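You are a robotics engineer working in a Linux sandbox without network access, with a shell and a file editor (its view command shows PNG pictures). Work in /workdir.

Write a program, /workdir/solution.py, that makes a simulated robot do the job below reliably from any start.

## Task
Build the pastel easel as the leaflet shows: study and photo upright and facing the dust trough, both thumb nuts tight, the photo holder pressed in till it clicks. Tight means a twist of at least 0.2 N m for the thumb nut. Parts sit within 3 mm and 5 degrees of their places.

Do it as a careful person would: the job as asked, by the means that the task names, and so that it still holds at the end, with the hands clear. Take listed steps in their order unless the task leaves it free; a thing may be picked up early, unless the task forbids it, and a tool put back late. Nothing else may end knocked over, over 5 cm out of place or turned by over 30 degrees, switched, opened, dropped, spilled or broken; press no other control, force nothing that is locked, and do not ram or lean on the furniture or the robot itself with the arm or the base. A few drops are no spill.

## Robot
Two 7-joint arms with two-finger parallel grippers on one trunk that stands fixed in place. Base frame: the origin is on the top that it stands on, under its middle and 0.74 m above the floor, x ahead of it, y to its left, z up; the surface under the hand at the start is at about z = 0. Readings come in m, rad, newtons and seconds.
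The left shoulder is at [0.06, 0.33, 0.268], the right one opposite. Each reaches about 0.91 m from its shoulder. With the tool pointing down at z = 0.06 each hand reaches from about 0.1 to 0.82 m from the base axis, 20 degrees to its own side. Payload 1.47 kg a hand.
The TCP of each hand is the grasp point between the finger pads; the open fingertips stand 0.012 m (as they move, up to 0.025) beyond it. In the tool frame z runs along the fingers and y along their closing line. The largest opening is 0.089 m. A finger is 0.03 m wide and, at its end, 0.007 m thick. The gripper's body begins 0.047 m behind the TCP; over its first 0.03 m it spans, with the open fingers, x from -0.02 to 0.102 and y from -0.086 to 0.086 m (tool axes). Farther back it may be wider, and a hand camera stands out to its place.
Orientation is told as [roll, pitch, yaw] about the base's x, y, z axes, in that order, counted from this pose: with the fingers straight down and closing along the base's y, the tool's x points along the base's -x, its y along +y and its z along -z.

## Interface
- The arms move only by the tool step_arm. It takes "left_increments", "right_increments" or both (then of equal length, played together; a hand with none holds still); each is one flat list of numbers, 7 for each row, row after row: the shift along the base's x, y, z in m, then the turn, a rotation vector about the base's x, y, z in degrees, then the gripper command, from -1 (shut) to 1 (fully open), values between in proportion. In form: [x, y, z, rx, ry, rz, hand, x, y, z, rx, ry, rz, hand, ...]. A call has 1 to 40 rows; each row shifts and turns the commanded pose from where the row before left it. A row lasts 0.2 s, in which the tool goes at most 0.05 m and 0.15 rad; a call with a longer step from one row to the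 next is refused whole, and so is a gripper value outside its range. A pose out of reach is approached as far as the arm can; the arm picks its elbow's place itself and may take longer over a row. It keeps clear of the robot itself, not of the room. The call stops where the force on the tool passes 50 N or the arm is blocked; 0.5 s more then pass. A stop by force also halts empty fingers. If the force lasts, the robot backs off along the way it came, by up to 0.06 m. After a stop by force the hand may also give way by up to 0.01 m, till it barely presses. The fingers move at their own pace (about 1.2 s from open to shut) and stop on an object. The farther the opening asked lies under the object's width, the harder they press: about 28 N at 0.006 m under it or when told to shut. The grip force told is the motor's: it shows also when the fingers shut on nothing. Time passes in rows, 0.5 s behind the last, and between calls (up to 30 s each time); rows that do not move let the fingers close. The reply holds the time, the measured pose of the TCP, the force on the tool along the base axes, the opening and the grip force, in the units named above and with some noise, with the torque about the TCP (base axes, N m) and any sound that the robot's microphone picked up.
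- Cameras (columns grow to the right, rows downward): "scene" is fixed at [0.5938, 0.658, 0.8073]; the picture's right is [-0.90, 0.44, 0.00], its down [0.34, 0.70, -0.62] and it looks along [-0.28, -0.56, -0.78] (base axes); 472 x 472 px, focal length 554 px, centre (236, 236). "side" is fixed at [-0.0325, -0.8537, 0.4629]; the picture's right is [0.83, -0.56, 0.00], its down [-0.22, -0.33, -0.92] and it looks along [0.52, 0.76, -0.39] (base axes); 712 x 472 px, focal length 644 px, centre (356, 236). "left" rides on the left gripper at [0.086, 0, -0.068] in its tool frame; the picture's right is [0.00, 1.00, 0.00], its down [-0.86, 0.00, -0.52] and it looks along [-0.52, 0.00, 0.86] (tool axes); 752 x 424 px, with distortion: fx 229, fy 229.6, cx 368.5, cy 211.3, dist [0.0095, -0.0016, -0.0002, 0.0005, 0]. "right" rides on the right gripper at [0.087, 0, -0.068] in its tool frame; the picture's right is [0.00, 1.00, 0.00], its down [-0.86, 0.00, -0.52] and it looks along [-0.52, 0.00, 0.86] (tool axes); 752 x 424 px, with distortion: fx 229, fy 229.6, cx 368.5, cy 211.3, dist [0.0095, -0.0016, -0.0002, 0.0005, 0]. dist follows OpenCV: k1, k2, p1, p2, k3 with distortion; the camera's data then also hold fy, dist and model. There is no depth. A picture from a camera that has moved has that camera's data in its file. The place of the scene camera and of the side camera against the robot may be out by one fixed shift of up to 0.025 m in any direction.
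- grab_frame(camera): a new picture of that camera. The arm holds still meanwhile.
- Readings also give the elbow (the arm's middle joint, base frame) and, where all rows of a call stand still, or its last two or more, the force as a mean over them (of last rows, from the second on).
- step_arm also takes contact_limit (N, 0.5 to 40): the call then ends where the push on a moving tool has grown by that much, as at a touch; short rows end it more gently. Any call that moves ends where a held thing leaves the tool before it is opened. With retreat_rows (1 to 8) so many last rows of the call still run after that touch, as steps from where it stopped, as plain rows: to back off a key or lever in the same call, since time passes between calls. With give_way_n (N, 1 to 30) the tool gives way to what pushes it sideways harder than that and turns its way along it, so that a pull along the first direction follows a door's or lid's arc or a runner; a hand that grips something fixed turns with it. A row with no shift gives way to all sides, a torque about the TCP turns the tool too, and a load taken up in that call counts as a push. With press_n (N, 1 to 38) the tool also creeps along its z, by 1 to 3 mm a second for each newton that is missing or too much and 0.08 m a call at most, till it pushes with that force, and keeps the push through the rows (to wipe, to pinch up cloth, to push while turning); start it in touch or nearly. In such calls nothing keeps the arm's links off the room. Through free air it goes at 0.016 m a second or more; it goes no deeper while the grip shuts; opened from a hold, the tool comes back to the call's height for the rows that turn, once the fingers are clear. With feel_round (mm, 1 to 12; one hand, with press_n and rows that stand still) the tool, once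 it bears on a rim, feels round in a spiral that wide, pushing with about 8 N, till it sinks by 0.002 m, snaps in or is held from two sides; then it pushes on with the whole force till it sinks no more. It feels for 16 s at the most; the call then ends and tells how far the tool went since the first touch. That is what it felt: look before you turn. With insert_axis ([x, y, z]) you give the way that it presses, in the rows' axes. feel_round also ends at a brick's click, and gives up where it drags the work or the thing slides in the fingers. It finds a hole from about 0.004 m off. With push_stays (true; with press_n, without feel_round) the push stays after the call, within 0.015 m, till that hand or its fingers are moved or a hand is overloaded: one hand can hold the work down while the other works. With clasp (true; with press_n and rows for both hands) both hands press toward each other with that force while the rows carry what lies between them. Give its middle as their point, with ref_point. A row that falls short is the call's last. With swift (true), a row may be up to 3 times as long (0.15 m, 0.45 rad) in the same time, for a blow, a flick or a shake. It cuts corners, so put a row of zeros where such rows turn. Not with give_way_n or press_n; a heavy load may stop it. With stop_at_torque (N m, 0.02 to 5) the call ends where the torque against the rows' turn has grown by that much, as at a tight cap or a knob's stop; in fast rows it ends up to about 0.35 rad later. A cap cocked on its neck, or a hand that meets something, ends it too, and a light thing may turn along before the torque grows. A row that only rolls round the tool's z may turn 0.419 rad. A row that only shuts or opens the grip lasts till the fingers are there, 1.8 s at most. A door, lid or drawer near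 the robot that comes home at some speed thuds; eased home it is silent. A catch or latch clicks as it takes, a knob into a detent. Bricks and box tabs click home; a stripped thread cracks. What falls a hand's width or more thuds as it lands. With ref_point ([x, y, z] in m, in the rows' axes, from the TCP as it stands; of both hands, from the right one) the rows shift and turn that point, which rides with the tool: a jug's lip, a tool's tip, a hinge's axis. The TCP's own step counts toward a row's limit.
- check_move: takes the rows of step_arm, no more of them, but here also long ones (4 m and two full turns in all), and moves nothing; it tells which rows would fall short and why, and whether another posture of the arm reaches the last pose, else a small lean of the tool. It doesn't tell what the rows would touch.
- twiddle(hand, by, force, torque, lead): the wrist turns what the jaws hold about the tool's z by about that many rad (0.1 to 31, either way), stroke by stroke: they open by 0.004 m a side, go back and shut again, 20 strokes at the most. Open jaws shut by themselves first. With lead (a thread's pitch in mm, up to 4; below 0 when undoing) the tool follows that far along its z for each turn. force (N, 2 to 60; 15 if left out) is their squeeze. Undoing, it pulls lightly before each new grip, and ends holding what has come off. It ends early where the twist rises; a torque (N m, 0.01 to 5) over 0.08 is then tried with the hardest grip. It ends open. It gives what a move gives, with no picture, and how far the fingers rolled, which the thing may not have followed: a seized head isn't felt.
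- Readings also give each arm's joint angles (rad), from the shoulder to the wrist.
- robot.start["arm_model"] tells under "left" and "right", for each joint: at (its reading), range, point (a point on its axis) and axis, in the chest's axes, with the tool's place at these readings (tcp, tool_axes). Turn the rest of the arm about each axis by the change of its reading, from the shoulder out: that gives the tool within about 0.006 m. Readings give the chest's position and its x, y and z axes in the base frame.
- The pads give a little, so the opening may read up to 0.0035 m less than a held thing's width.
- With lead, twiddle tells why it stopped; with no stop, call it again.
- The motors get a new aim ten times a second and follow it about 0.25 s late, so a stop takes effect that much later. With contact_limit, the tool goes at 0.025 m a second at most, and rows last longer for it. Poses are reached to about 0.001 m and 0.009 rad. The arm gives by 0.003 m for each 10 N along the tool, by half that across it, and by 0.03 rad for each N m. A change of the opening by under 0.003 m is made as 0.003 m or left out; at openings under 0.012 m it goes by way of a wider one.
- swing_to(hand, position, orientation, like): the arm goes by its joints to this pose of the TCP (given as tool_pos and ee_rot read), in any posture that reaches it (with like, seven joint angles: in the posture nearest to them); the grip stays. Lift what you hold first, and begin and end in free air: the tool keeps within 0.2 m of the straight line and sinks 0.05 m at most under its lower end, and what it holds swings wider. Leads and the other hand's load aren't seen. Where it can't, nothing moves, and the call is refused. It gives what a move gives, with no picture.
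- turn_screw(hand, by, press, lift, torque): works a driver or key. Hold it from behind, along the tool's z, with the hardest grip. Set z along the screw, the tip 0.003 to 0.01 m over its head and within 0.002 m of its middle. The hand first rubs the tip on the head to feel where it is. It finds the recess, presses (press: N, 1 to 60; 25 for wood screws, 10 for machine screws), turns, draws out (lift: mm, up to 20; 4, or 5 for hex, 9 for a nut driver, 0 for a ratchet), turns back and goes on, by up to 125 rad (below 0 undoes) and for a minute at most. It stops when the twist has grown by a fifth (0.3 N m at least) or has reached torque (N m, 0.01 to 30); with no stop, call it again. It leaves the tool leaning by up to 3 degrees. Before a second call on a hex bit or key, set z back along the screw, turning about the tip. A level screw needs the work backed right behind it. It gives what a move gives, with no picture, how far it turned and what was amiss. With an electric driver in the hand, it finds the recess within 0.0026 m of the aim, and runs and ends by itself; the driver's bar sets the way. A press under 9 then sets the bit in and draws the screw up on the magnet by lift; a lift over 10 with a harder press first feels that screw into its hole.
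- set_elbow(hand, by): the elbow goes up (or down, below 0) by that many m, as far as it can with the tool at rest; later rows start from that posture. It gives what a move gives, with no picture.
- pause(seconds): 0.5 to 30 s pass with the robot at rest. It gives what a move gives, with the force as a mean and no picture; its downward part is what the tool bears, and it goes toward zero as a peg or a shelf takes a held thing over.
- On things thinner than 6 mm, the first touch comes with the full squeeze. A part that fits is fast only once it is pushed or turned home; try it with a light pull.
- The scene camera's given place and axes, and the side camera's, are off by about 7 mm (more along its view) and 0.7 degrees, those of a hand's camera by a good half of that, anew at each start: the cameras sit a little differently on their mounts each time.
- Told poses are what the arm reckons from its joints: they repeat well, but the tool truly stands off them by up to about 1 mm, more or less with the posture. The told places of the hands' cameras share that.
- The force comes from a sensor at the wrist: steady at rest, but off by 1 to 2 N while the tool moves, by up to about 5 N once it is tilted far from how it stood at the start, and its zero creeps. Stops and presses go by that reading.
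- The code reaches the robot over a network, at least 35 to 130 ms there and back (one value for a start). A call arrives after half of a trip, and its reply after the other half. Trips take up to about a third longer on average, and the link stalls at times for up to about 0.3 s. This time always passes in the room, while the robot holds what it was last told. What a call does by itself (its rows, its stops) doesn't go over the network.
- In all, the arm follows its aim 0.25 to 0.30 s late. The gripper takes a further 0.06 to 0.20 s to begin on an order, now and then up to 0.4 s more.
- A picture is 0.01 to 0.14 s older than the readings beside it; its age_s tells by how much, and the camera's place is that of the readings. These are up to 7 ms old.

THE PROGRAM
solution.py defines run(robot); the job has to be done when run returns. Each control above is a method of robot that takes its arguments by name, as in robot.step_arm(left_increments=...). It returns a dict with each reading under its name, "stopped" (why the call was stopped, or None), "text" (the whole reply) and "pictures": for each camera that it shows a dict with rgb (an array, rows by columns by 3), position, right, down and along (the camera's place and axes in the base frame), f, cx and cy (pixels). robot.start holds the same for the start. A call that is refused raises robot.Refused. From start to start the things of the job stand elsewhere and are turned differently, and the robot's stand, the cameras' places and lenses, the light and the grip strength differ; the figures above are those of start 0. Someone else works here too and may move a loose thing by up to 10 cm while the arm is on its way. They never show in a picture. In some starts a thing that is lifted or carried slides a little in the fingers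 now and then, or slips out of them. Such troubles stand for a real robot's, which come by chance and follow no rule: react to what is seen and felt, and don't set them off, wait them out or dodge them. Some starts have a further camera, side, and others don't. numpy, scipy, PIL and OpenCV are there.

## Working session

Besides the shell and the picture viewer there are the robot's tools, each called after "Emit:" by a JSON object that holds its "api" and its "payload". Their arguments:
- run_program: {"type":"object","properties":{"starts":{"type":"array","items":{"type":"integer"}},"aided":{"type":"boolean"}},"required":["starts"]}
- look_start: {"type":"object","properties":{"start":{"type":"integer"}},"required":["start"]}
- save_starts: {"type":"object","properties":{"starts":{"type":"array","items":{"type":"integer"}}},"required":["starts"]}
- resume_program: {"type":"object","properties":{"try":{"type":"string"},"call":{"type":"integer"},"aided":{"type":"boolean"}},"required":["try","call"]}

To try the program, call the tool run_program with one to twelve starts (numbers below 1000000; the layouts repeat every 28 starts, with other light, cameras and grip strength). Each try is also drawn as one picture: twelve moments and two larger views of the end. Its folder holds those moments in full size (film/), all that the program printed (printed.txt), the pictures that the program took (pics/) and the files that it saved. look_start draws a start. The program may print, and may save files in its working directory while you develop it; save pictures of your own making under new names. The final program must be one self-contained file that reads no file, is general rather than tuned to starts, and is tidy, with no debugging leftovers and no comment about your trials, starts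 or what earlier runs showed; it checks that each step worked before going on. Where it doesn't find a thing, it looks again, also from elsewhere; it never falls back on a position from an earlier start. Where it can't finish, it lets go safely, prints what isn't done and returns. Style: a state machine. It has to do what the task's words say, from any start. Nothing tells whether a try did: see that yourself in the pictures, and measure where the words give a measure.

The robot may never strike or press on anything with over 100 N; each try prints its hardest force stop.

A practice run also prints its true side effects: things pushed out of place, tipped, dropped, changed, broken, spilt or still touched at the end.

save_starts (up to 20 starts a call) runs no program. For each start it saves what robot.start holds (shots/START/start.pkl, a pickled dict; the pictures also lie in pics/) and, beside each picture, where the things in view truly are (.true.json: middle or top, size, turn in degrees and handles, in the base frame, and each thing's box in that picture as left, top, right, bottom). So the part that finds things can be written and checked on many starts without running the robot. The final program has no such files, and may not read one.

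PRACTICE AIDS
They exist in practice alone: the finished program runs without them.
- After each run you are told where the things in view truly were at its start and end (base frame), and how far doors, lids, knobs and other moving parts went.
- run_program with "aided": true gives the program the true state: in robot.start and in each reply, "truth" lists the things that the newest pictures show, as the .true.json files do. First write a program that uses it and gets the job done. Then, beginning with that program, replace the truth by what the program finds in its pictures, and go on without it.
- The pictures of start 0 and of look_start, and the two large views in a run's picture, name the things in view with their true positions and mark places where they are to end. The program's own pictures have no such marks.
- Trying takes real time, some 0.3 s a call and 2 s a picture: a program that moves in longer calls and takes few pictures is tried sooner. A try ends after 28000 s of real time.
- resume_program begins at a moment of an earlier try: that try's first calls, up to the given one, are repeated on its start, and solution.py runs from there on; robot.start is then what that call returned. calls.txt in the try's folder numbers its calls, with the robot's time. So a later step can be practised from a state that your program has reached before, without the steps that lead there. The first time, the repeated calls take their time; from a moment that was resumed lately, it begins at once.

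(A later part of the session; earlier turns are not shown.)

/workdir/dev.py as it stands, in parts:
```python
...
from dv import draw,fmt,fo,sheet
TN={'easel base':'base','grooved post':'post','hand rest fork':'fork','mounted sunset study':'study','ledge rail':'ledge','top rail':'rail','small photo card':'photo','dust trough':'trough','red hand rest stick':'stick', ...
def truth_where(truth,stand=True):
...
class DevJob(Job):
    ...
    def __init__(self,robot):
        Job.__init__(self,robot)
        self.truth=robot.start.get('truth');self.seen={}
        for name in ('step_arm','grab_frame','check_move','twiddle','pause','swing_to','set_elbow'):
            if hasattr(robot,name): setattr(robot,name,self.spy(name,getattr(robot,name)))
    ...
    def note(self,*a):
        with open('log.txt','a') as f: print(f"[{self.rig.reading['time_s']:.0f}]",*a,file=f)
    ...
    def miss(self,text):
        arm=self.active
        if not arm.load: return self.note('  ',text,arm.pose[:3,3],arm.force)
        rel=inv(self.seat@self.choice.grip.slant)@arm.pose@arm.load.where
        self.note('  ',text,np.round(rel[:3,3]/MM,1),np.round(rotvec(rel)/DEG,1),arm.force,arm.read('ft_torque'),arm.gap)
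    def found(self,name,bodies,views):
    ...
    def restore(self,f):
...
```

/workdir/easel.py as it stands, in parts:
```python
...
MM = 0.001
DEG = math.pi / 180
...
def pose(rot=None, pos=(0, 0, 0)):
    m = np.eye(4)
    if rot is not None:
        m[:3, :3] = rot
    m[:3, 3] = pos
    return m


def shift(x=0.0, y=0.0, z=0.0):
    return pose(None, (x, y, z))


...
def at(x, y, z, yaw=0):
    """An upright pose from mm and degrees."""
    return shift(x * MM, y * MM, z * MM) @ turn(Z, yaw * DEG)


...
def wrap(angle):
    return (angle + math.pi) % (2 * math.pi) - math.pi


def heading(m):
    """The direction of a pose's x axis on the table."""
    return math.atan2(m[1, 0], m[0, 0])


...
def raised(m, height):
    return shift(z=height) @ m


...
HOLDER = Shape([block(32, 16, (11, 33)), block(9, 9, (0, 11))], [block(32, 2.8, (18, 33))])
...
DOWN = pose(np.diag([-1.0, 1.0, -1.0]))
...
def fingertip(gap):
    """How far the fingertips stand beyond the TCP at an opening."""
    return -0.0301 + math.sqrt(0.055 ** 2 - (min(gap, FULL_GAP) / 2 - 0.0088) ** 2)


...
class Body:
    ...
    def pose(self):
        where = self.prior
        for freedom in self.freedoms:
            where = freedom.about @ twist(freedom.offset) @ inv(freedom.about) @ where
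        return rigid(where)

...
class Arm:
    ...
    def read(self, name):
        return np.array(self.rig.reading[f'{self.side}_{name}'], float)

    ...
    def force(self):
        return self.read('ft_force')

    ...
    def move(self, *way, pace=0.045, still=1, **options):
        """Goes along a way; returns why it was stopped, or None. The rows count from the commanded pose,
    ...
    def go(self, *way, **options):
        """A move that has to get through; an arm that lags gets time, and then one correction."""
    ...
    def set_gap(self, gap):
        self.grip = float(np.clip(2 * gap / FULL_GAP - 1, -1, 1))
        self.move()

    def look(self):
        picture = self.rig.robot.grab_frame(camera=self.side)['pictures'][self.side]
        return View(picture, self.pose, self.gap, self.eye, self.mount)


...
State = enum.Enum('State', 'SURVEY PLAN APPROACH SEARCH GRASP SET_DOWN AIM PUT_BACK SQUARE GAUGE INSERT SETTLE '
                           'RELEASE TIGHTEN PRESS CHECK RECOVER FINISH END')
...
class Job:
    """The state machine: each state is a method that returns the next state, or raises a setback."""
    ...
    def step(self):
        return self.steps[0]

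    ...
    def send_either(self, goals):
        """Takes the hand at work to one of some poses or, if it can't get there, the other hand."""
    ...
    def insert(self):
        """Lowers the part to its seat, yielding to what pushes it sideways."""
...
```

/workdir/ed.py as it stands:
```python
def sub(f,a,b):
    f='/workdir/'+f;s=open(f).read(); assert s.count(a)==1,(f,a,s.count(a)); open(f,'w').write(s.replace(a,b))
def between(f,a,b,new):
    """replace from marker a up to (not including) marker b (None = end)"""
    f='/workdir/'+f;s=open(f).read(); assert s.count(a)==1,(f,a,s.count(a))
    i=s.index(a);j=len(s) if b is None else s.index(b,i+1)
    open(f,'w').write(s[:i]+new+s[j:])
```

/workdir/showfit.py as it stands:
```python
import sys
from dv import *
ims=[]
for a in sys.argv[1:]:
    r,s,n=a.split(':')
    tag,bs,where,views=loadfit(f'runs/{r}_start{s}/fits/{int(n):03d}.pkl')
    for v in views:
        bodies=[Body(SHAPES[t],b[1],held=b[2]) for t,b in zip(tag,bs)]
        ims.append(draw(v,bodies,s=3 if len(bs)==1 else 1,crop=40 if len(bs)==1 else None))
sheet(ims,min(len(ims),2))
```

View /workdir/runs/022_start2/film.png

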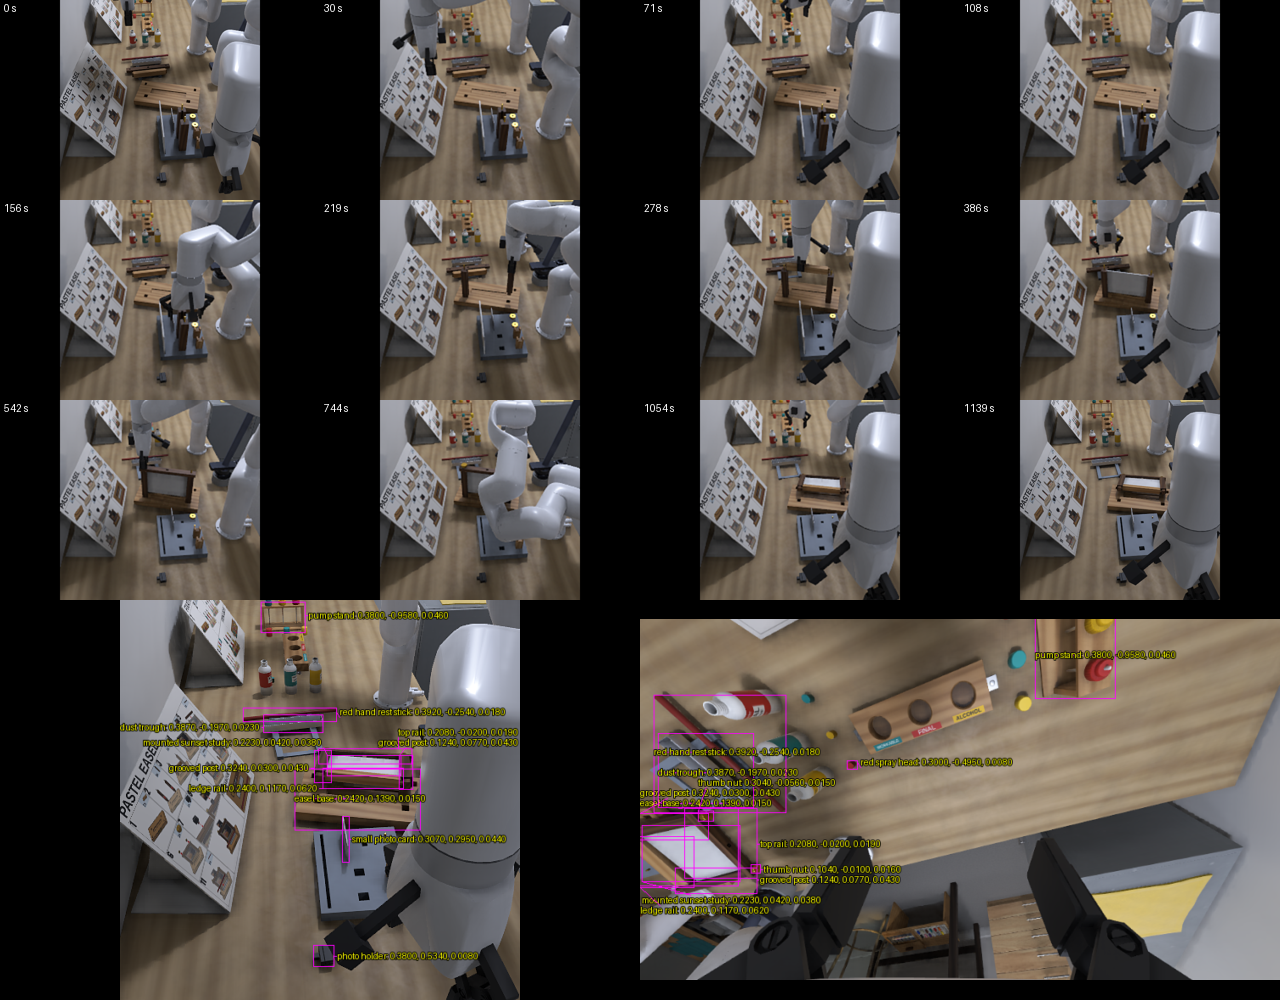

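```bash
cd /workdir && for f in runs/02[012]_start*/log.txt; do echo "$(echo $f | cut -d/ -f2): $(awk '/== INSERT holder/{p=1} /== CHECK holder|== PLAN photo|SETBACK/{if(p)exit} p' $f | grep -v "aim\|==" | sed 's/^\[[0-9]*\] *//; s/HEARD .*snap.*/SNAP/; s/\] \[[^]]*\] \[\([^]]*\)\] \[[^]]*\] 0.03[0-9]*/] F[\1]/; s/touch \[[ 0-9.-]* \(0\.2[0-9]*\) *\] \[[^]]*\]/t\1/; s/  */ /g' | tr '\n' ';')"; done | cut -c1-230
```

```text
020_start12: touch [ 0.3 -1. 10.7] F[0.9 0.6 1.2];free [ 1.3 -1.9 8.2] F[0.8 1.5 9.4];t0.246;free [ 0.353 -0.059 0.245] [-4.1 3.5 27. ];SNAP;free [ 0.352 -0.059 0.241] [-6.1 3.4 27.9];CLICKED True;
020_start13: free [-0.1 0.7 8. ] F[-0.5 2.1 9.2];t0.245;t0.244;SNAP;free [0.294 0.057 0.241] [-2.8 4.3 26. ];CLICKED True;
020_start14: free [ 0.7 -0.8 7.7] F[0.6 3.2 9.1];t0.246;t0.246;free [0.391 0.007 0.245] [-3.3 7.7 33.6];CLICKED False;
020_start15: free [-0.4 -0.6 6.5] F[-0.7 0.7 10.4];t0.244;SNAP;t0.24;CLICKED True;
020_start16: 
020_start17: free [ 0.4 -1.6 6.6] F[-2.9 -2.7 10.3];t0.245;SNAP;free [0.228 0.078 0.24 ] [-4.2 -3.9 20.9];CLICKED True;
020_start18: 
020_start19: 
020_start20: 
020_start21: 
020_start22: 
020_start24: 
021_start16: free [-0.2 0.7 5.6] F[-0.8 -0.4 7.7];t0.244;SNAP;t0.24;CLICKED True;
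021_start17: free [-0.6 -0.2 5.7] F[1.7 1. 8.7];t0.245;SNAP;t0.241;CLICKED True;
021_start18: free [-0.1 -0.1 5.9] F[-0.6 1. 10.4];t0.245;t0.245;t0.244;CLICKED False;
021_start19: free [-0. 0.8 5.9] F[-1.1 -0.6 7.2];t0.246;SNAP;t0.241;CLICKED True;
021_start20: 
021_start21: free [ 1.1 -0.6 6.8] F[-0.8 4.4 13.7];t0.244;SNAP;t0.24;CLICKED True;
021_start22: touch [-0.6 0.1 11.3] F[1.1 0.9 0.5];touch [-0.4 -1.7 11.7] F[1.1 0.9 0.2];touch [-0.5 1.3 11.5] F[1.1 1.2 0.7];touch [-1.5 -0.7 11.4] F[1. 0.9 0.3];free [ 2.2 -0. 5.4] F[-1.1 0.3 10.3];t0.245;t0.245;SNAP;t0.241;CLICK
021_start23: 
021_start24: free [-0.2 -0.3 5.7] F[-0.9 0.1 8.3];t0.245;SNAP;t0.24;CLICKED True;
021_start25: free [0.4 1.3 6.1] F[-1.9 -1.4 9.7];t0.245;SNAP;t0.241;CLICKED True;
021_start26: 
021_start27: free [ 0.5 -0.5 8. ] F[-2.7 1.3 8.3];t0.246;SNAP;t0.244;CLICKED True;
022_start0: free [ 0.1 -0.3 6.5] F[-0.2 1.6 9.6];t0.245;SNAP;t0.241;CLICKED True;
022_start1: free [ 0.1 -0.9 5.5] F[-2.9 1.6 8.5];t0.245;t0.245;t0.244;CLICKED False;
022_start10: free [ 0.2 -0.7 5.9] F[-4.8 0.9 11.4];t0.247;t0.246;t0.245;CLICKED False;
022_start11: free [-1.1 -0.3 5.9] F[4.8 0.1 9.5];t0.244;t0.244;SNAP;t0.24;CLICKED True;
022_start2: 
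022_start3: free [0.1 0.3 5.8] F[-1.7 0.4 9.4];t0.245;t0.244;SNAP;t0.24;CLICKED True;
022_start4: free [ 0.3 -0.9 6.6] F[-3.1 1. 10.1];t0.246;SNAP;t0.241;CLICKED True;
022_start5: free [-0. 0.2 5.7] F[-1.9 -2.1 11.2];t0.246;t0.246;t0.245;CLICKED False;
022_start6: free [-0.2 1.4 5.7] F[-1.8 2.6 10.7];t0.244;t0.244;t0.244;CLICKED False;
022_start7: touch [-0.5 -0.4 10.7] F[-1.4 -2.2 0.7];touch [-0.4 1. 9.9] F[-2.1 -3.2 1.2];touch [-0.4 -1.8 14.8] F[-1.3 -1.5 0.2];free [-0.2 2.7 6.6] F[-7.2 -0.8 8.9];HEARD ['heard: thud'];free [0.388 0.008 0.219] [-0.2 0. 0.7];fre
022_start8: free [ 0.1 -0.1 6. ] F[ 0.6 -1.1 7.3];t0.246;t0.245;t0.245;CLICKED False;
022_start9: free [-0.3 0. 5.7] F[ 0.2 -2.2 10.6];t0.245;SNAP;t0.241;CLICKED True;
```

```bash
cd /workdir && cat > checkstat.py <<'EOF'
import sys,glob,re,numpy as np,collections
D=collections.defaultdict(list)
for r in sys.argv[1:]:
  for f in glob.glob(f'runs/{r}_start*/log.txt'):
    for l in open(f):
        m=re.match(r'\[\d+\] CHECK ([a-z]+)(?: \d)? ([\d.]+) \[(.*?)\] \[(.*?)\]',l)
        if m: D[m[1]].append([float(m[2]),*map(float,m[3].split()),*map(float,m[4].split())])
for k,v in D.items():
    v=np.array(v);lat=np.hypot(v[:,1],v[:,2])
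    print(f'{k:7s} n {len(v)} sup min {v[:,0].min():.2f} p10 {np.percentile(v[:,0],10):.2f} lat p90 {np.percentile(lat,90):.1f} max {lat.max():.1f}  z {v[:,3].min():.1f} {np.median(v[:,3]):.1f} {v[:,3].max():.1f} rot max {np.abs(v[:,4:]).max(0)}')
EOF
python checkstat.py 020 021 022; grep -c SETBACK runs/022_start*/log.txt | tr '\n' ' '; grep -h "SETBACK\|SLID" runs/022_start{0,1,3,4,6,8,9,11}/log.txt | cut -c1-150
```

```text
post    n 72 sup min 0.65 p10 0.74 lat p90 1.1 max 1.8  z -1.0 -0.2 0.9 rot max [0.6 0.6 2.5]
ledge   n 36 sup min 0.81 p10 0.83 lat p90 1.4 max 1.6  z -1.2 -0.3 0.2 rot max [0.1 0.3 0.3]
study   n 36 sup min 0.57 p10 0.70 lat p90 0.8 max 0.9  z -0.7 -0.2 0.6 rot max [0.4 0.1 0.6]
rail    n 35 sup min 0.69 p10 0.70 lat p90 1.3 max 1.9  z -0.1 0.8 1.4 rot max [0.5 0.2 0.4]
nut     n 69 sup min 0.34 p10 0.66 lat p90 2.1 max 3.4  z -1.5 0.7 2.1 rot max [0.3 0.5 0.9]
holder  n 23 sup min 0.70 p10 0.73 lat p90 2.3 max 3.5  z -1.6 -0.4 0.4 rot max [0.4 0.5 1.3]
photo   n 22 sup min 0.60 p10 0.70 lat p90 1.3 max 2.0  z -0.6 0.1 1.1 rot max [0.8 0.3 0.6]
trough  n 23 sup min 0.00 p10 0.84 lat p90 1.7 max 1.9  z -1.1 -0.3 0.3 rot max [0.2 0.5 0.4]
fork    n 42 sup min 0.56 p10 0.60 lat p90 1.9 max 2.5  z -0.9 0.0 0.9 rot max [0.5 0.1 0.5]
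stick   n 21 sup min 0.64 p10 0.77 lat p90 1.3 max 1.5  z -1.6 -0.5 0.3 rot max [0.2 0.3 0.3]
runs/022_start0/log.txt:0 runs/022_start1/log.txt:7 runs/022_start10/log.txt:9 runs/022_start11/log.txt:0 runs/022_start2/log.txt:9 runs/022_start3/log.txt:2 runs/022_start4/log.txt:0 runs/022_start5/log.txt:10 runs/022_start6/log.txt:3 runs/022_start7/log.txt:9 runs/022_start8/log.txt:6 runs/022_start9/log.txt:0 [726] SETBACK INSERT the nut 2 does not go in
[774] SETBACK INSERT the nut 2 does not go in
[819] SETBACK INSERT the nut 2 does not go in
[1082] SETBACK PRESS the holder does not click
[1106] SETBACK PRESS the holder does not click
[1130] SETBACK PRESS the holder does not click
[1155] SETBACK PRESS the holder does not click
[180]    slide [-1.6  4.8 -0.5] gain 0.09 of 0.59 SLID
[228] SETBACK INSERT the post 1 does not go in
[412]    slide [0.8 0.  3. ] gain 0.20 of 0.75 SLID
[800] SETBACK INSERT the nut 2 does not go in
[680] SETBACK GRASP the nut 2 has left the fingers
[930] SETBACK GRASP the holder is not between the fingers
[1015] SETBACK PRESS the holder does not click
[944] SETBACK PRESS the holder does not click
[968] SETBACK PRESS the holder does not click
[1110] SETBACK INSERT the trough does not go in
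[1198] SETBACK INSERT the trough does not go in
[1290] SETBACK INSERT the trough does not go in
[1379] SETBACK INSERT the trough does not go in
```

```bash
cd /workdir && sed -n 366,381p runs/022_start10/calls.txt | cut -c1-200; ls runs/022_start10/states | grep PRESS | head -2; ls runs/022_start5/states | grep PRESS | head -2; awk '/== PLAN holder/{p=1} p' runs/022_start7/log.txt | grep "holder  sup\|base  " | head -12 | cut -c1-170; python showfit.py 022:7:62
```

```text
366 925.4 s step_arm
367 926.2 s step_arm
368 927.4 s step_arm
369 928.8 s step_arm
370 929.0 s check_move
371 932.0 s step_arm
372 933.6 s step_arm
373 935.0 s step_arm
374 938.1 s step_arm
375 938.9 s step_arm
376 942.4 s step_arm
377 943.2 s step_arm
378 947.5 s step_arm
379 948.3 s step_arm
380 949.2 s step_arm
381 951.0 s step_arm
0369_PRESS.pkl
0383_PRESS.pkl
0441_PRESS.pkl
0454_PRESS.pkl
       holder  sup 0.80 n 156 [0.82 0.78] off [-0.6  0.2 -0.   0.  -0.  -0.4] err [ 0.7 -0.6 -0. ] yaw -0.8 tilt 90.0/90
       holder  sup 0.80 n 156 [0.82 0.78] off [-0.  0. -0.  0. -0. -0.] err [ 0.7 -0.6 -0. ] yaw -0.8 tilt 90.0/90
      *holder  sup 0.65 n  46  off [-0.2 -0.  -0.   0.   0.  -0. ] err [-1.5  0.1  4.5] yaw 0.5 tilt 0.2/3
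       base    sup 0.60 n  30  off [-1.  -0.2 -0.6  0.1  0.1  0.2] err [-1.   0.9 -0.7] yaw -0.7 tilt 0.5/0 
      *holder  sup 0.66 n  46  off [-0.3 -0.  -0.1 -0.  -0.   0. ] err [-2.1  0.6  4.2] yaw 0.6 tilt 0.3/3
       base    sup 0.32 n  17  off [-0.1 -0.2  0.   0.   0.1  0. ] err [-1.2  1.  -0.7] yaw -0.7 tilt 0.6/0 
```

View /workdir/tmp/a.png

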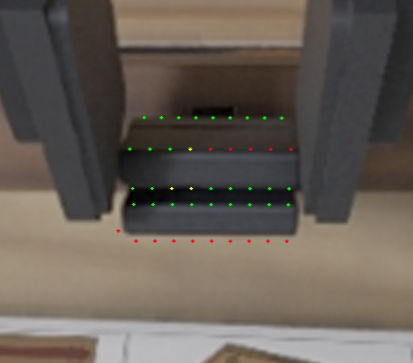

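```bash
cd /workdir && cp solution.py solution_dev.py && cat > x_press.py <<'EOF'
from dev import *
class X(DevJob):
    def log(self,tag,arm):
        R=self.where['base'][:3,:3];rel=(arm.pose[:3,3]-self.top[:3,3])@R/MM
        self.note(tag,np.round(rel,1),np.round((arm.force-self.f0)@R,1),np.round((arm.read('ft_torque')-self.t0)@R,2),self.rig.clicked)
    def ready(self):
        self.top=top = self.where[self.step.part] @ shift(z=HOLDER.hi[2])
        arm = self.send_either([raised(top @ at(0, 0, 0, yaw) @ DOWN, fingertip(0) + 0.025) for yaw in (0, 180, 90, 270)])
        line = raised(arm.aim, -0.025);self.top=raised(top,fingertip(0))
        v=arm.look();self.note([t for t in self.truth if t['name'] in('photo holder','top rail')],'tool yaw',wrap(heading(line)-heading(top))/DEG)
        arm.set_gap(0)
        arm.go(raised(line, 0.008), pace=0.005, contact_limit=5, still=3)
        self.f0,self.t0=arm.force,arm.read('ft_torque');self.rig.clicked=False
        return arm,line
    def press(self):
        arm,line=self.ready()
        for h in range(7,-14,-1):
            arm.move(raised(line,h*MM),still=2);self.log(f'h {h}',arm)
            if arm.force[2]-self.f0[2]>41 or self.rig.clicked: break
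        R=self.where['base'][:3,:3]
        for d in ((1,0),(0,0),(-1,0),(0,0),(0,1),(0,2),(0,0),(0,-1),(0,-2),(0,0)):
            if self.rig.clicked: break
            arm.move(shift(*R[:,:2]@d*MM)@raised(line,h*MM),still=2);self.log(f'w {d}',arm)
        arm.go(raised(line,0.025));arm.set_gap(0.08);arm.look();self.note([t for t in self.truth if t['name'] in('photo holder','top rail')])
        return State.END
    def report(self): pass
def main(robot,f):
    job=X(robot)
    try: job.run(job.restore(f))
    except Exception: job.note('CRASH',traceback.format_exc());raise
    print(open('log.txt').read())
EOF
cat > solution.py <<'EOF'
import sys; sys.path.insert(0,'/workdir')
import x_press
def run(robot):
    x_press.main(robot,'/workdir/runs/022_start10/states/0369_PRESS.pkl')
EOF
```

```text
(no output)
```

Emit:
{"api": "resume_program", "payload": {"try": "022_start10", "call": 369, "aided": true}}

```text
start 10: the program crashed; ended at 929 s after 0 calls; force stops 0; side effects: none; picture: runs/023_start10/film.png
truly, at the start (base frame, m): easel base middle [0.244, 0.012, 0.015], turned -38.0 degrees; grooved post middle [0.348, 0.393, 0.104], turned -103.0 degrees; hand rest fork middle [0.285, 0.408, 0.046], turned -103.0 degrees; grooved post middle [0.335, 0.335, 0.104], turned 77.0 degrees; hand rest fork middle [0.274, 0.359, 0.046], turned -103.0 degrees; mounted sunset study middle [0.401, 0.305, 0.066], turned -103.0 degrees; ledge rail middle [0.387, -0.217, 0.026], turned -3.0 degrees; top rail middle [0.356, -0.293, 0.019], turned 9.0 degrees; small photo card middle [0.339, 0.259, 0.044], turned -103.0 degrees; dust trough middle [0.365, -0.352, 0.023], turned 9.0 degrees; red hand rest stick middle [0.373, -0.408,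 0.018], turned 9.0 degrees; thumb nut middle [0.257, 0.306, 0.033], turned -103.0 degrees; thumb nut middle [0.246, 0.257, 0.033], turned -103.0 degrees; photo holder middle [0.515, 0.308, 0.008], turned 2.0 degrees; grey parts stand middle [0.327, 0.321, 0.017], turned -103.0 degrees; easel leaflet middle [0.641, 0.004, 0.133], turned -87.0 degrees
truly, at the end (base frame, m): easel base middle [0.244, 0.012, 0.015], turned -38.0 degrees; grooved post middle [0.185, 0.102, 0.108], turned -40.0 degrees; hand rest fork middle [0.285, 0.408, 0.046], turned -103.0 degrees; grooved post middle [0.346, -0.022, 0.108], turned 140.0 degrees; hand rest fork middle [0.274, 0.359, 0.046], turned -103.0 degrees; mounted sunset study middle [0.265, 0.04, 0.118], turned -37.0 degrees; ledge rail middle [0.266, 0.04, 0.044], turned -37.0 degrees; top rail middle [0.266, 0.04, 0.187], turned -38.0 degrees; small photo card middle [0.34, 0.259, 0.044], turned -103.0 degrees; dust trough middle [0.365, -0.352, 0.023], turned 9.0 degrees; red hand rest stick middle [0.373, -0.408, 0.018], turned 9.0 degrees; thumb nut middle [0.185, 0.102, 0.201], turned -57.0 degrees; thumb nut middle [0.346, -0.022, 0.201], turned -51.0 degrees; photo holder middle [0.266, 0.04, 0.205], turned -38.0 degrees; grey parts stand middle [0.327, 0.321, 0.017], turned -103.0 degrees; red spray head middle [0.3, -0.595, 0.008], turned -90.0 degrees
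truly, parts that move: light switch rocker turns from -7 (shut) to 7 (open) degrees: 7 at the start, 7 to 7 on the way, 7 at the end
Traceback (most recent call last):
  File "solution.py", line 4, in run
    x_press.main(robot,'/workdir/runs/022_start10/states/0369_PRESS.pkl')
    ~~~~~~~~~~~~^^^^^^^^^^^^^^^^^^^^^^^^^^^^^^^^^^^^^^^^^^^^^^^^^^^^^^^^^
  File "/workdir/x_press.py", line 28, in main
    job=X(robot)
  File "/workdir/dev.py", line 48, in __init__
    Job.__init__(self,robot)
    ~~~~~~~~~~~~^^^^^^^^^^^^
  File "/workdir/easel.py", line 1354, in __init__
    self.rig = Rig(robot)
               ~~~^^^^^^^
  File "/workdir/easel.py", line 942, in __init__
    self.left, self.right = Arm(self, 'left'), Arm(self, 'right')
                            ~~~^^^^^^^^^^^^^^
  File "/workdir/easel.py", line 826, in __init__
    picture = start['pictures'][side]
              ~~~~~~~~~~~~~~~~~^^^^^^
KeyError: 'left'
```

```bash
cd /workdir && cat > tmp/e8.py <<'EOF'
import sys; sys.path.insert(0,'/workdir')
from ed import *
sub('dev.py',"        Job.__init__(self,robot)\n","        for side in ('left','right'): robot.start.setdefault('pictures',{}).setdefault(side,dict(right=X,down=Y,along=Z,position=[0,0,0]))\n        Job.__init__(self,robot)\n")
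EOF
python tmp/e8.py
```

```text
(no output)
```

Emit:
{"api": "resume_program", "payload": {"try": "022_start10", "call": 369, "aided": true}}

```text
start 10: the program ran to its end; ended at 977 s after 39 calls; force stops 0; side effects: none; picture: runs/024_start10/film.png
truly, at the start (base frame, m): easel base middle [0.244, 0.012, 0.015], turned -38.0 degrees; grooved post middle [0.348, 0.393, 0.104], turned -103.0 degrees; hand rest fork middle [0.285, 0.408, 0.046], turned -103.0 degrees; grooved post middle [0.335, 0.335, 0.104], turned 77.0 degrees; hand rest fork middle [0.274, 0.359, 0.046], turned -103.0 degrees; mounted sunset study middle [0.401, 0.305, 0.066], turned -103.0 degrees; ledge rail middle [0.387, -0.217, 0.026], turned -3.0 degrees; top rail middle [0.356, -0.293, 0.019], turned 9.0 degrees; small photo card middle [0.339, 0.259, 0.044], turned -103.0 degrees; dust trough middle [0.365, -0.352, 0.023], turned 9.0 degrees; red hand rest stick middle [0.373, -0.408, 0.018], turned 9.0 degrees; thumb nut middle [0.257, 0.306, 0.033], turned -103.0 degrees; thumb nut middle [0.246, 0.257, 0.033], turned -103.0 degrees; photo holder middle [0.515, 0.308, 0.008], turned 2.0 degrees; grey parts stand middle [0.327, 0.321, 0.017], turned -103.0 degrees; easel leaflet middle [0.641, 0.004, 0.133], turned -87.0 degrees
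truly, at the end (base frame, m): easel base middle [0.244, 0.012, 0.015], turned -38.0 degrees; grooved post middle [0.185, 0.102, 0.108], turned -40.0 degrees; hand rest fork middle [0.285, 0.408, 0.046], turned -103.0 degrees; grooved post middle [0.346, -0.022, 0.108], turned 140.0 degrees; hand rest fork middle [0.274, 0.359, 0.046], turned -103.0 degrees; mounted sunset study middle [0.265, 0.04, 0.118], turned -37.0 degrees; ledge rail middle [0.266, 0.04, 0.044], turned -37.0 degrees; top rail middle [0.266, 0.04, 0.187], turned -38.0 degrees; small photo card middle [0.34, 0.259, 0.044], turned -103.0 degrees; dust trough middle [0.365, -0.352, 0.023], turned 9.0 degrees; red hand rest stick middle [0.373, -0.408, 0.018], turned 9.0 degrees; thumb nut middle [0.185, 0.102, 0.201], turned -57.0 degrees; thumb nut middle [0.346, -0.022, 0.201], turned -51.0 degrees; photo holder middle [0.266, 0.04, 0.203], turned -38.0 degrees; grey parts stand middle [0.327, 0.321, 0.017], turned -103.0 degrees; red spray head middle [0.3, -0.595, 0.008], turned -90.0 degrees
w -90.01272828836267
[937] h 7 [0.1 0.  6.8] [ 0.1  0.1 -0. ] [-0.03  0.    0.  ] False
[938] h 6 [ 0.6 -0.2  6.5] [ 0.  -0.2  2.6] [-0.04 -0.01  0.  ] False
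[939] h 5 [0.6 0.  6.5] [ 0.8 -0.6  4. ] [-0.07  0.01  0.  ] False
[941] h 4 [0.4 0.1 6.5] [-0.3 -1.   6. ] [-0.06  0.04  0.01] False
[942] h 3 [0.6 0.  6.5] [-0.9 -1.   7.8] [-0.07  0.06 -0.  ] False
[943] h 2 [ 0.9 -0.1  6.5] [-1.  -1.1  9.5] [-0.06  0.07 -0.  ] False
[944] h 1 [ 1.4 -0.5  6.5] [-0.9 -0.2 11.3] [ 0.01  0.07 -0.  ] False
[946] h 0 [ 1.7 -0.2  6.3] [-0.6 -1.  12.8] [-0.07  0.09 -0.01] False
[947] h -1 [ 2.  -0.5  6.2] [-0.6 -0.6 14.3] [-0.04  0.1  -0.  ] False
[948] h -2 [ 2.  -0.5  6.2] [-0.6 -0.5 14.3] [-0.05  0.1  -0.  ] False
[949] h -3 [ 2.6 -0.4  6. ] [-1.2 -0.3 16.3] [-0.02  0.11  0.03] False
[951] h -4 [ 2.6 -0.3  5.9] [-1.5 -0.9 18.3] [-0.03  0.12  0.02] False
[952] h -5 [ 2.7 -0.2  5.8] [-2.1 -1.2 19.8] [-0.03  0.14  0.04] False
[953] h -6 [ 2.8 -0.3  5.7] [-2.9 -1.  22. ] [-0.05  0.19  0.07] False
[954] h -7 [ 2.9 -0.5  5.6] [-2.7  0.4 23.5] [0.03 0.15 0.01] False
[956] h -8 [ 3.2 -0.4  5.5] [-5.  -0.5 26.2] [0.   0.26 0.04] False
[957] h -9 [ 3.6 -0.4  5.5] [-4.4  0.7 27.7] [0.04 0.23 0.01] False
[958] h -10 [ 3.6 -0.5  5.5] [-5.3  0.8 29.8] [0.05 0.24 0.02] False
[959] h -11 [ 3.6 -0.4  5.5] [-4.7  0.1 31.2] [0.02 0.25 0.02] False
[961] h -12 [ 3.7 -0.4  5.4] [-5.4  0.1 33.3] [0.01 0.25 0.03] False
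[962] h -13 [ 3.7 -0.4  5.3] [-5.8  0.2 35. ] [0.01 0.28 0.01] False
[963] w (1, 0) [ 4.2 -0.4  5.2] [-10.    0.   36.4] [0.01 0.38 0.06] False
[964] w (0, 0) [ 4.1 -0.4  5.2] [-6.8  0.2 35.5] [0.02 0.34 0.03] False
[966] w (-1, 0) [ 2.5 -0.4  4.6] [-6.1 -0.  32.6] [0.02 0.27 0.03] False
[967] w (0, 0) [ 2.8 -0.3  4.5] [-8.8 -0.3 34.4] [0.02 0.37 0.04] False
[968] w (0, 1) [ 2.8 -0.1  4.5] [-7.5 -1.3 33.7] [-0.02  0.31  0.05] False
[969] w (0, 2) [3.2 0.3 4.5] [-9.2 -2.3 34.4] [-0.06  0.38  0.06] False
[970] w (0, 0) [ 3.2 -0.4  4.5] [-7.9  0.2 34.2] [-0.    0.36  0.02] False
[972] w (0, -1) [ 3.2 -0.7  4.4] [-7.8  0.9 34.2] [0.03 0.35 0.01] False
[973] w (0, -2) [ 3.2 -1.2  4.5] [-7.8  2.9 34.4] [ 0.08  0.38 -0.01] False
[974] w (0, 0) [ 3.2 -0.6  4.5] [-7.6 -0.4 34.1] [0.02 0.35 0.02] False
[977] [{'name': 'top rail', 'centre': [0.266, 0.04, 0.187], 'size': [0.244, 0.028, 0.014], 'yaw': -38.0, 'tilt': 0, 'foot_top_z': [0.18, 0.194]}, {'name': 'photo holder', 'centre': [0.266, 0.04, 0.203], 'size': [0.032, 0.016, 0.033], 'yaw': -38.0, 'tilt': 1, 'foot_top_z': [0.187, 0.22]}]
```

```bash
cd /workdir && cat > tmp/e9.py <<'EOF'
import sys; sys.path.insert(0,'/workdir')
from ed import *
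between('x_press.py','    def press(self):','    def report','''    def press(self):
        arm,line=self.ready();c=np.zeros(3)
        for h in range(6,-24,-2):
            arm.move(shift(*c)@raised(line,h*MM),still=2);self.log(f'h {h} c {np.round(c/MM,1)}',arm)
            if arm.force[2]-self.f0[2]>43 or self.rig.clicked: break
            c-=(arm.pose[:3,3]-line[:3,3])*[1,1,0]
        arm.move(raised(line,0.008),still=2);self.log('up',arm)
        if not self.rig.clicked:
            for k in range(3):
                arm.move(still=20,press_n=38);self.log('press_n',arm);self.note([t for t in self.rig.reading['text'].split('\\n') if not t.startswith(('left_','right_','chest'))])
        arm.go(raised(line,0.025));arm.set_gap(0.08);arm.look();self.note([t for t in self.truth if t['name'] in('photo holder',)])
        return State.END
''')
EOF
python tmp/e9.py
```

```text
(no output)
```

Emit:
{"api": "resume_program", "payload": {"try": "022_start10", "call": 369, "aided": true}}

```text
start 10: the program ran to its end; ended at 953 s after 19 calls; force stops 0; side effects: none; picture: runs/025_start10/film.png
truly, at the start (base frame, m): easel base middle [0.244, 0.012, 0.015], turned -38.0 degrees; grooved post middle [0.348, 0.393, 0.104], turned -103.0 degrees; hand rest fork middle [0.285, 0.408, 0.046], turned -103.0 degrees; grooved post middle [0.335, 0.335, 0.104], turned 77.0 degrees; hand rest fork middle [0.274, 0.359, 0.046], turned -103.0 degrees; mounted sunset study middle [0.401, 0.305, 0.066], turned -103.0 degrees; ledge rail middle [0.387, -0.217, 0.026], turned -3.0 degrees; top rail middle [0.356, -0.293, 0.019], turned 9.0 degrees; small photo card middle [0.339, 0.259, 0.044], turned -103.0 degrees; dust trough middle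 [0.365, -0.352, 0.023], turned 9.0 degrees; red hand rest stick middle [0.373, -0.408, 0.018], turned 9.0 degrees; thumb nut middle [0.257, 0.306, 0.033], turned -103.0 degrees; thumb nut middle [0.246, 0.257, 0.033], turned -103.0 degrees; photo holder middle [0.515, 0.308, 0.008], turned 2.0 degrees; grey parts stand middle [0.327, 0.321, 0.017], turned -103.0 degrees; easel leaflet middle [0.641, 0.004, 0.133], turned -87.0 degrees
truly, at the end (base frame, m): easel base middle [0.244, 0.012, 0.015], turned -38.0 degrees; grooved post middle [0.185, 0.102, 0.108], turned -40.0 degrees; hand rest fork middle [0.285, 0.408, 0.046], turned -103.0 degrees; grooved post middle [0.346, -0.022, 0.108], turned 140.0 degrees; hand rest fork middle [0.274, 0.359, 0.046], turned -103.0 degrees; mounted sunset study middle [0.265, 0.04, 0.118], turned -37.0 degrees; ledge rail middle [0.266, 0.04, 0.044], turned -37.0 degrees; top rail middle [0.266, 0.04, 0.187], turned -38.0 degrees; small photo card middle [0.34, 0.259, 0.044], turned -103.0 degrees; dust trough middle [0.365, -0.352, 0.023], turned 9.0 degrees; red hand rest stick middle [0.373, -0.408, 0.018], turned 9.0 degrees; thumb nut middle [0.185, 0.102, 0.201], turned -57.0 degrees; thumb nut middle [0.346, -0.022, 0.201], turned -51.0 degrees; photo holder middle [0.266, 0.04, 0.199], turned -38.0 degrees; grey parts stand middle [0.327, 0.321, 0.017], turned -103.0 degrees; red spray head middle [0.3, -0.595, 0.008], turned -90.0 degrees
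[929] == PRESS holder call 369
[932] [{'name': 'top rail', 'centre': [0.266, 0.04, 0.187], 'size': [0.244, 0.028, 0.014], 'yaw': -38.0, 'tilt': 0, 'foot_top_z': [0.18, 0.194]}, {'name': 'photo holder', 'centre': [0.266, 0.04, 0.205], 'size': [0.032, 0.016, 0.033], 'yaw': -38.0, 'tilt': 1, 'foot_top_z': [0.189, 0.222]}] tool yaw -89.99553958112354
[937] h 6 c [0. 0. 0.] [-0.1  0.2  6.6] [ 0.2 -0.2  0.9] [-0.02  0.01  0.01] False
[938] h 4 c [ 0.  -0.2  0. ] [ 0.7 -0.3  6.6] [-1.2 -0.1  6. ] [-0.02  0.05 -0.  ] False
[939] h 2 c [-0.3  0.5  0. ] [ 0.9 -0.1  6.6] [-0.8 -0.7  7.6] [-0.04  0.07  0.01] False
[941] h 0 c [-0.9  1.1  0. ] [ 0.3 -0.1  6.4] [-1.1 -0.6 10.8] [-0.01  0.07 -0.  ] False
[942] h -2 c [-1.   1.3  0. ] [ 0.3 -0.1  6.1] [-1.7 -0.4 14.5] [-0.01  0.12 -0.  ] False
[943] h -4 c [-1.1  1.7  0. ] [ 1.  -0.2  5.6] [-1.6  0.  17.8] [-0.02  0.11 -0.01] False
[944] h -6 c [-1.6  2.4  0. ] [ 0.3 -0.1  5.1] [-2.8 -1.1 20.4] [-0.03  0.14 -0.  ] False
[946] h -8 c [-1.7  2.6  0. ] [ 1.  -0.2  5.1] [-2.2 -0.6 23.5] [-0.07  0.15 -0.  ] False
[947] h -10 c [-2.3  3.4  0. ] [ 0.1 -0.1  4.6] [-2.8 -1.1 26.2] [-0.07  0.2  -0.  ] False
[947]    HEARD ['heard: snap']
[948] h -12 c [-2.3  3.5  0. ] [-0.5 -0.3  0.3] [-2.5 -0.4 23.4] [-0.06  0.17 -0.02] True
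[949] up [ 0.5 -0.   7.5] [ 0.2  0.3 -0.2] [-0.04  0.02 -0.  ] True
[952] [{'name': 'photo holder', 'centre': [0.266, 0.04, 0.199], 'size': [0.032, 0.016, 0.033], 'yaw': -38.0, 'tilt': 0, 'foot_top_z': [0.183, 0.216]}]
```

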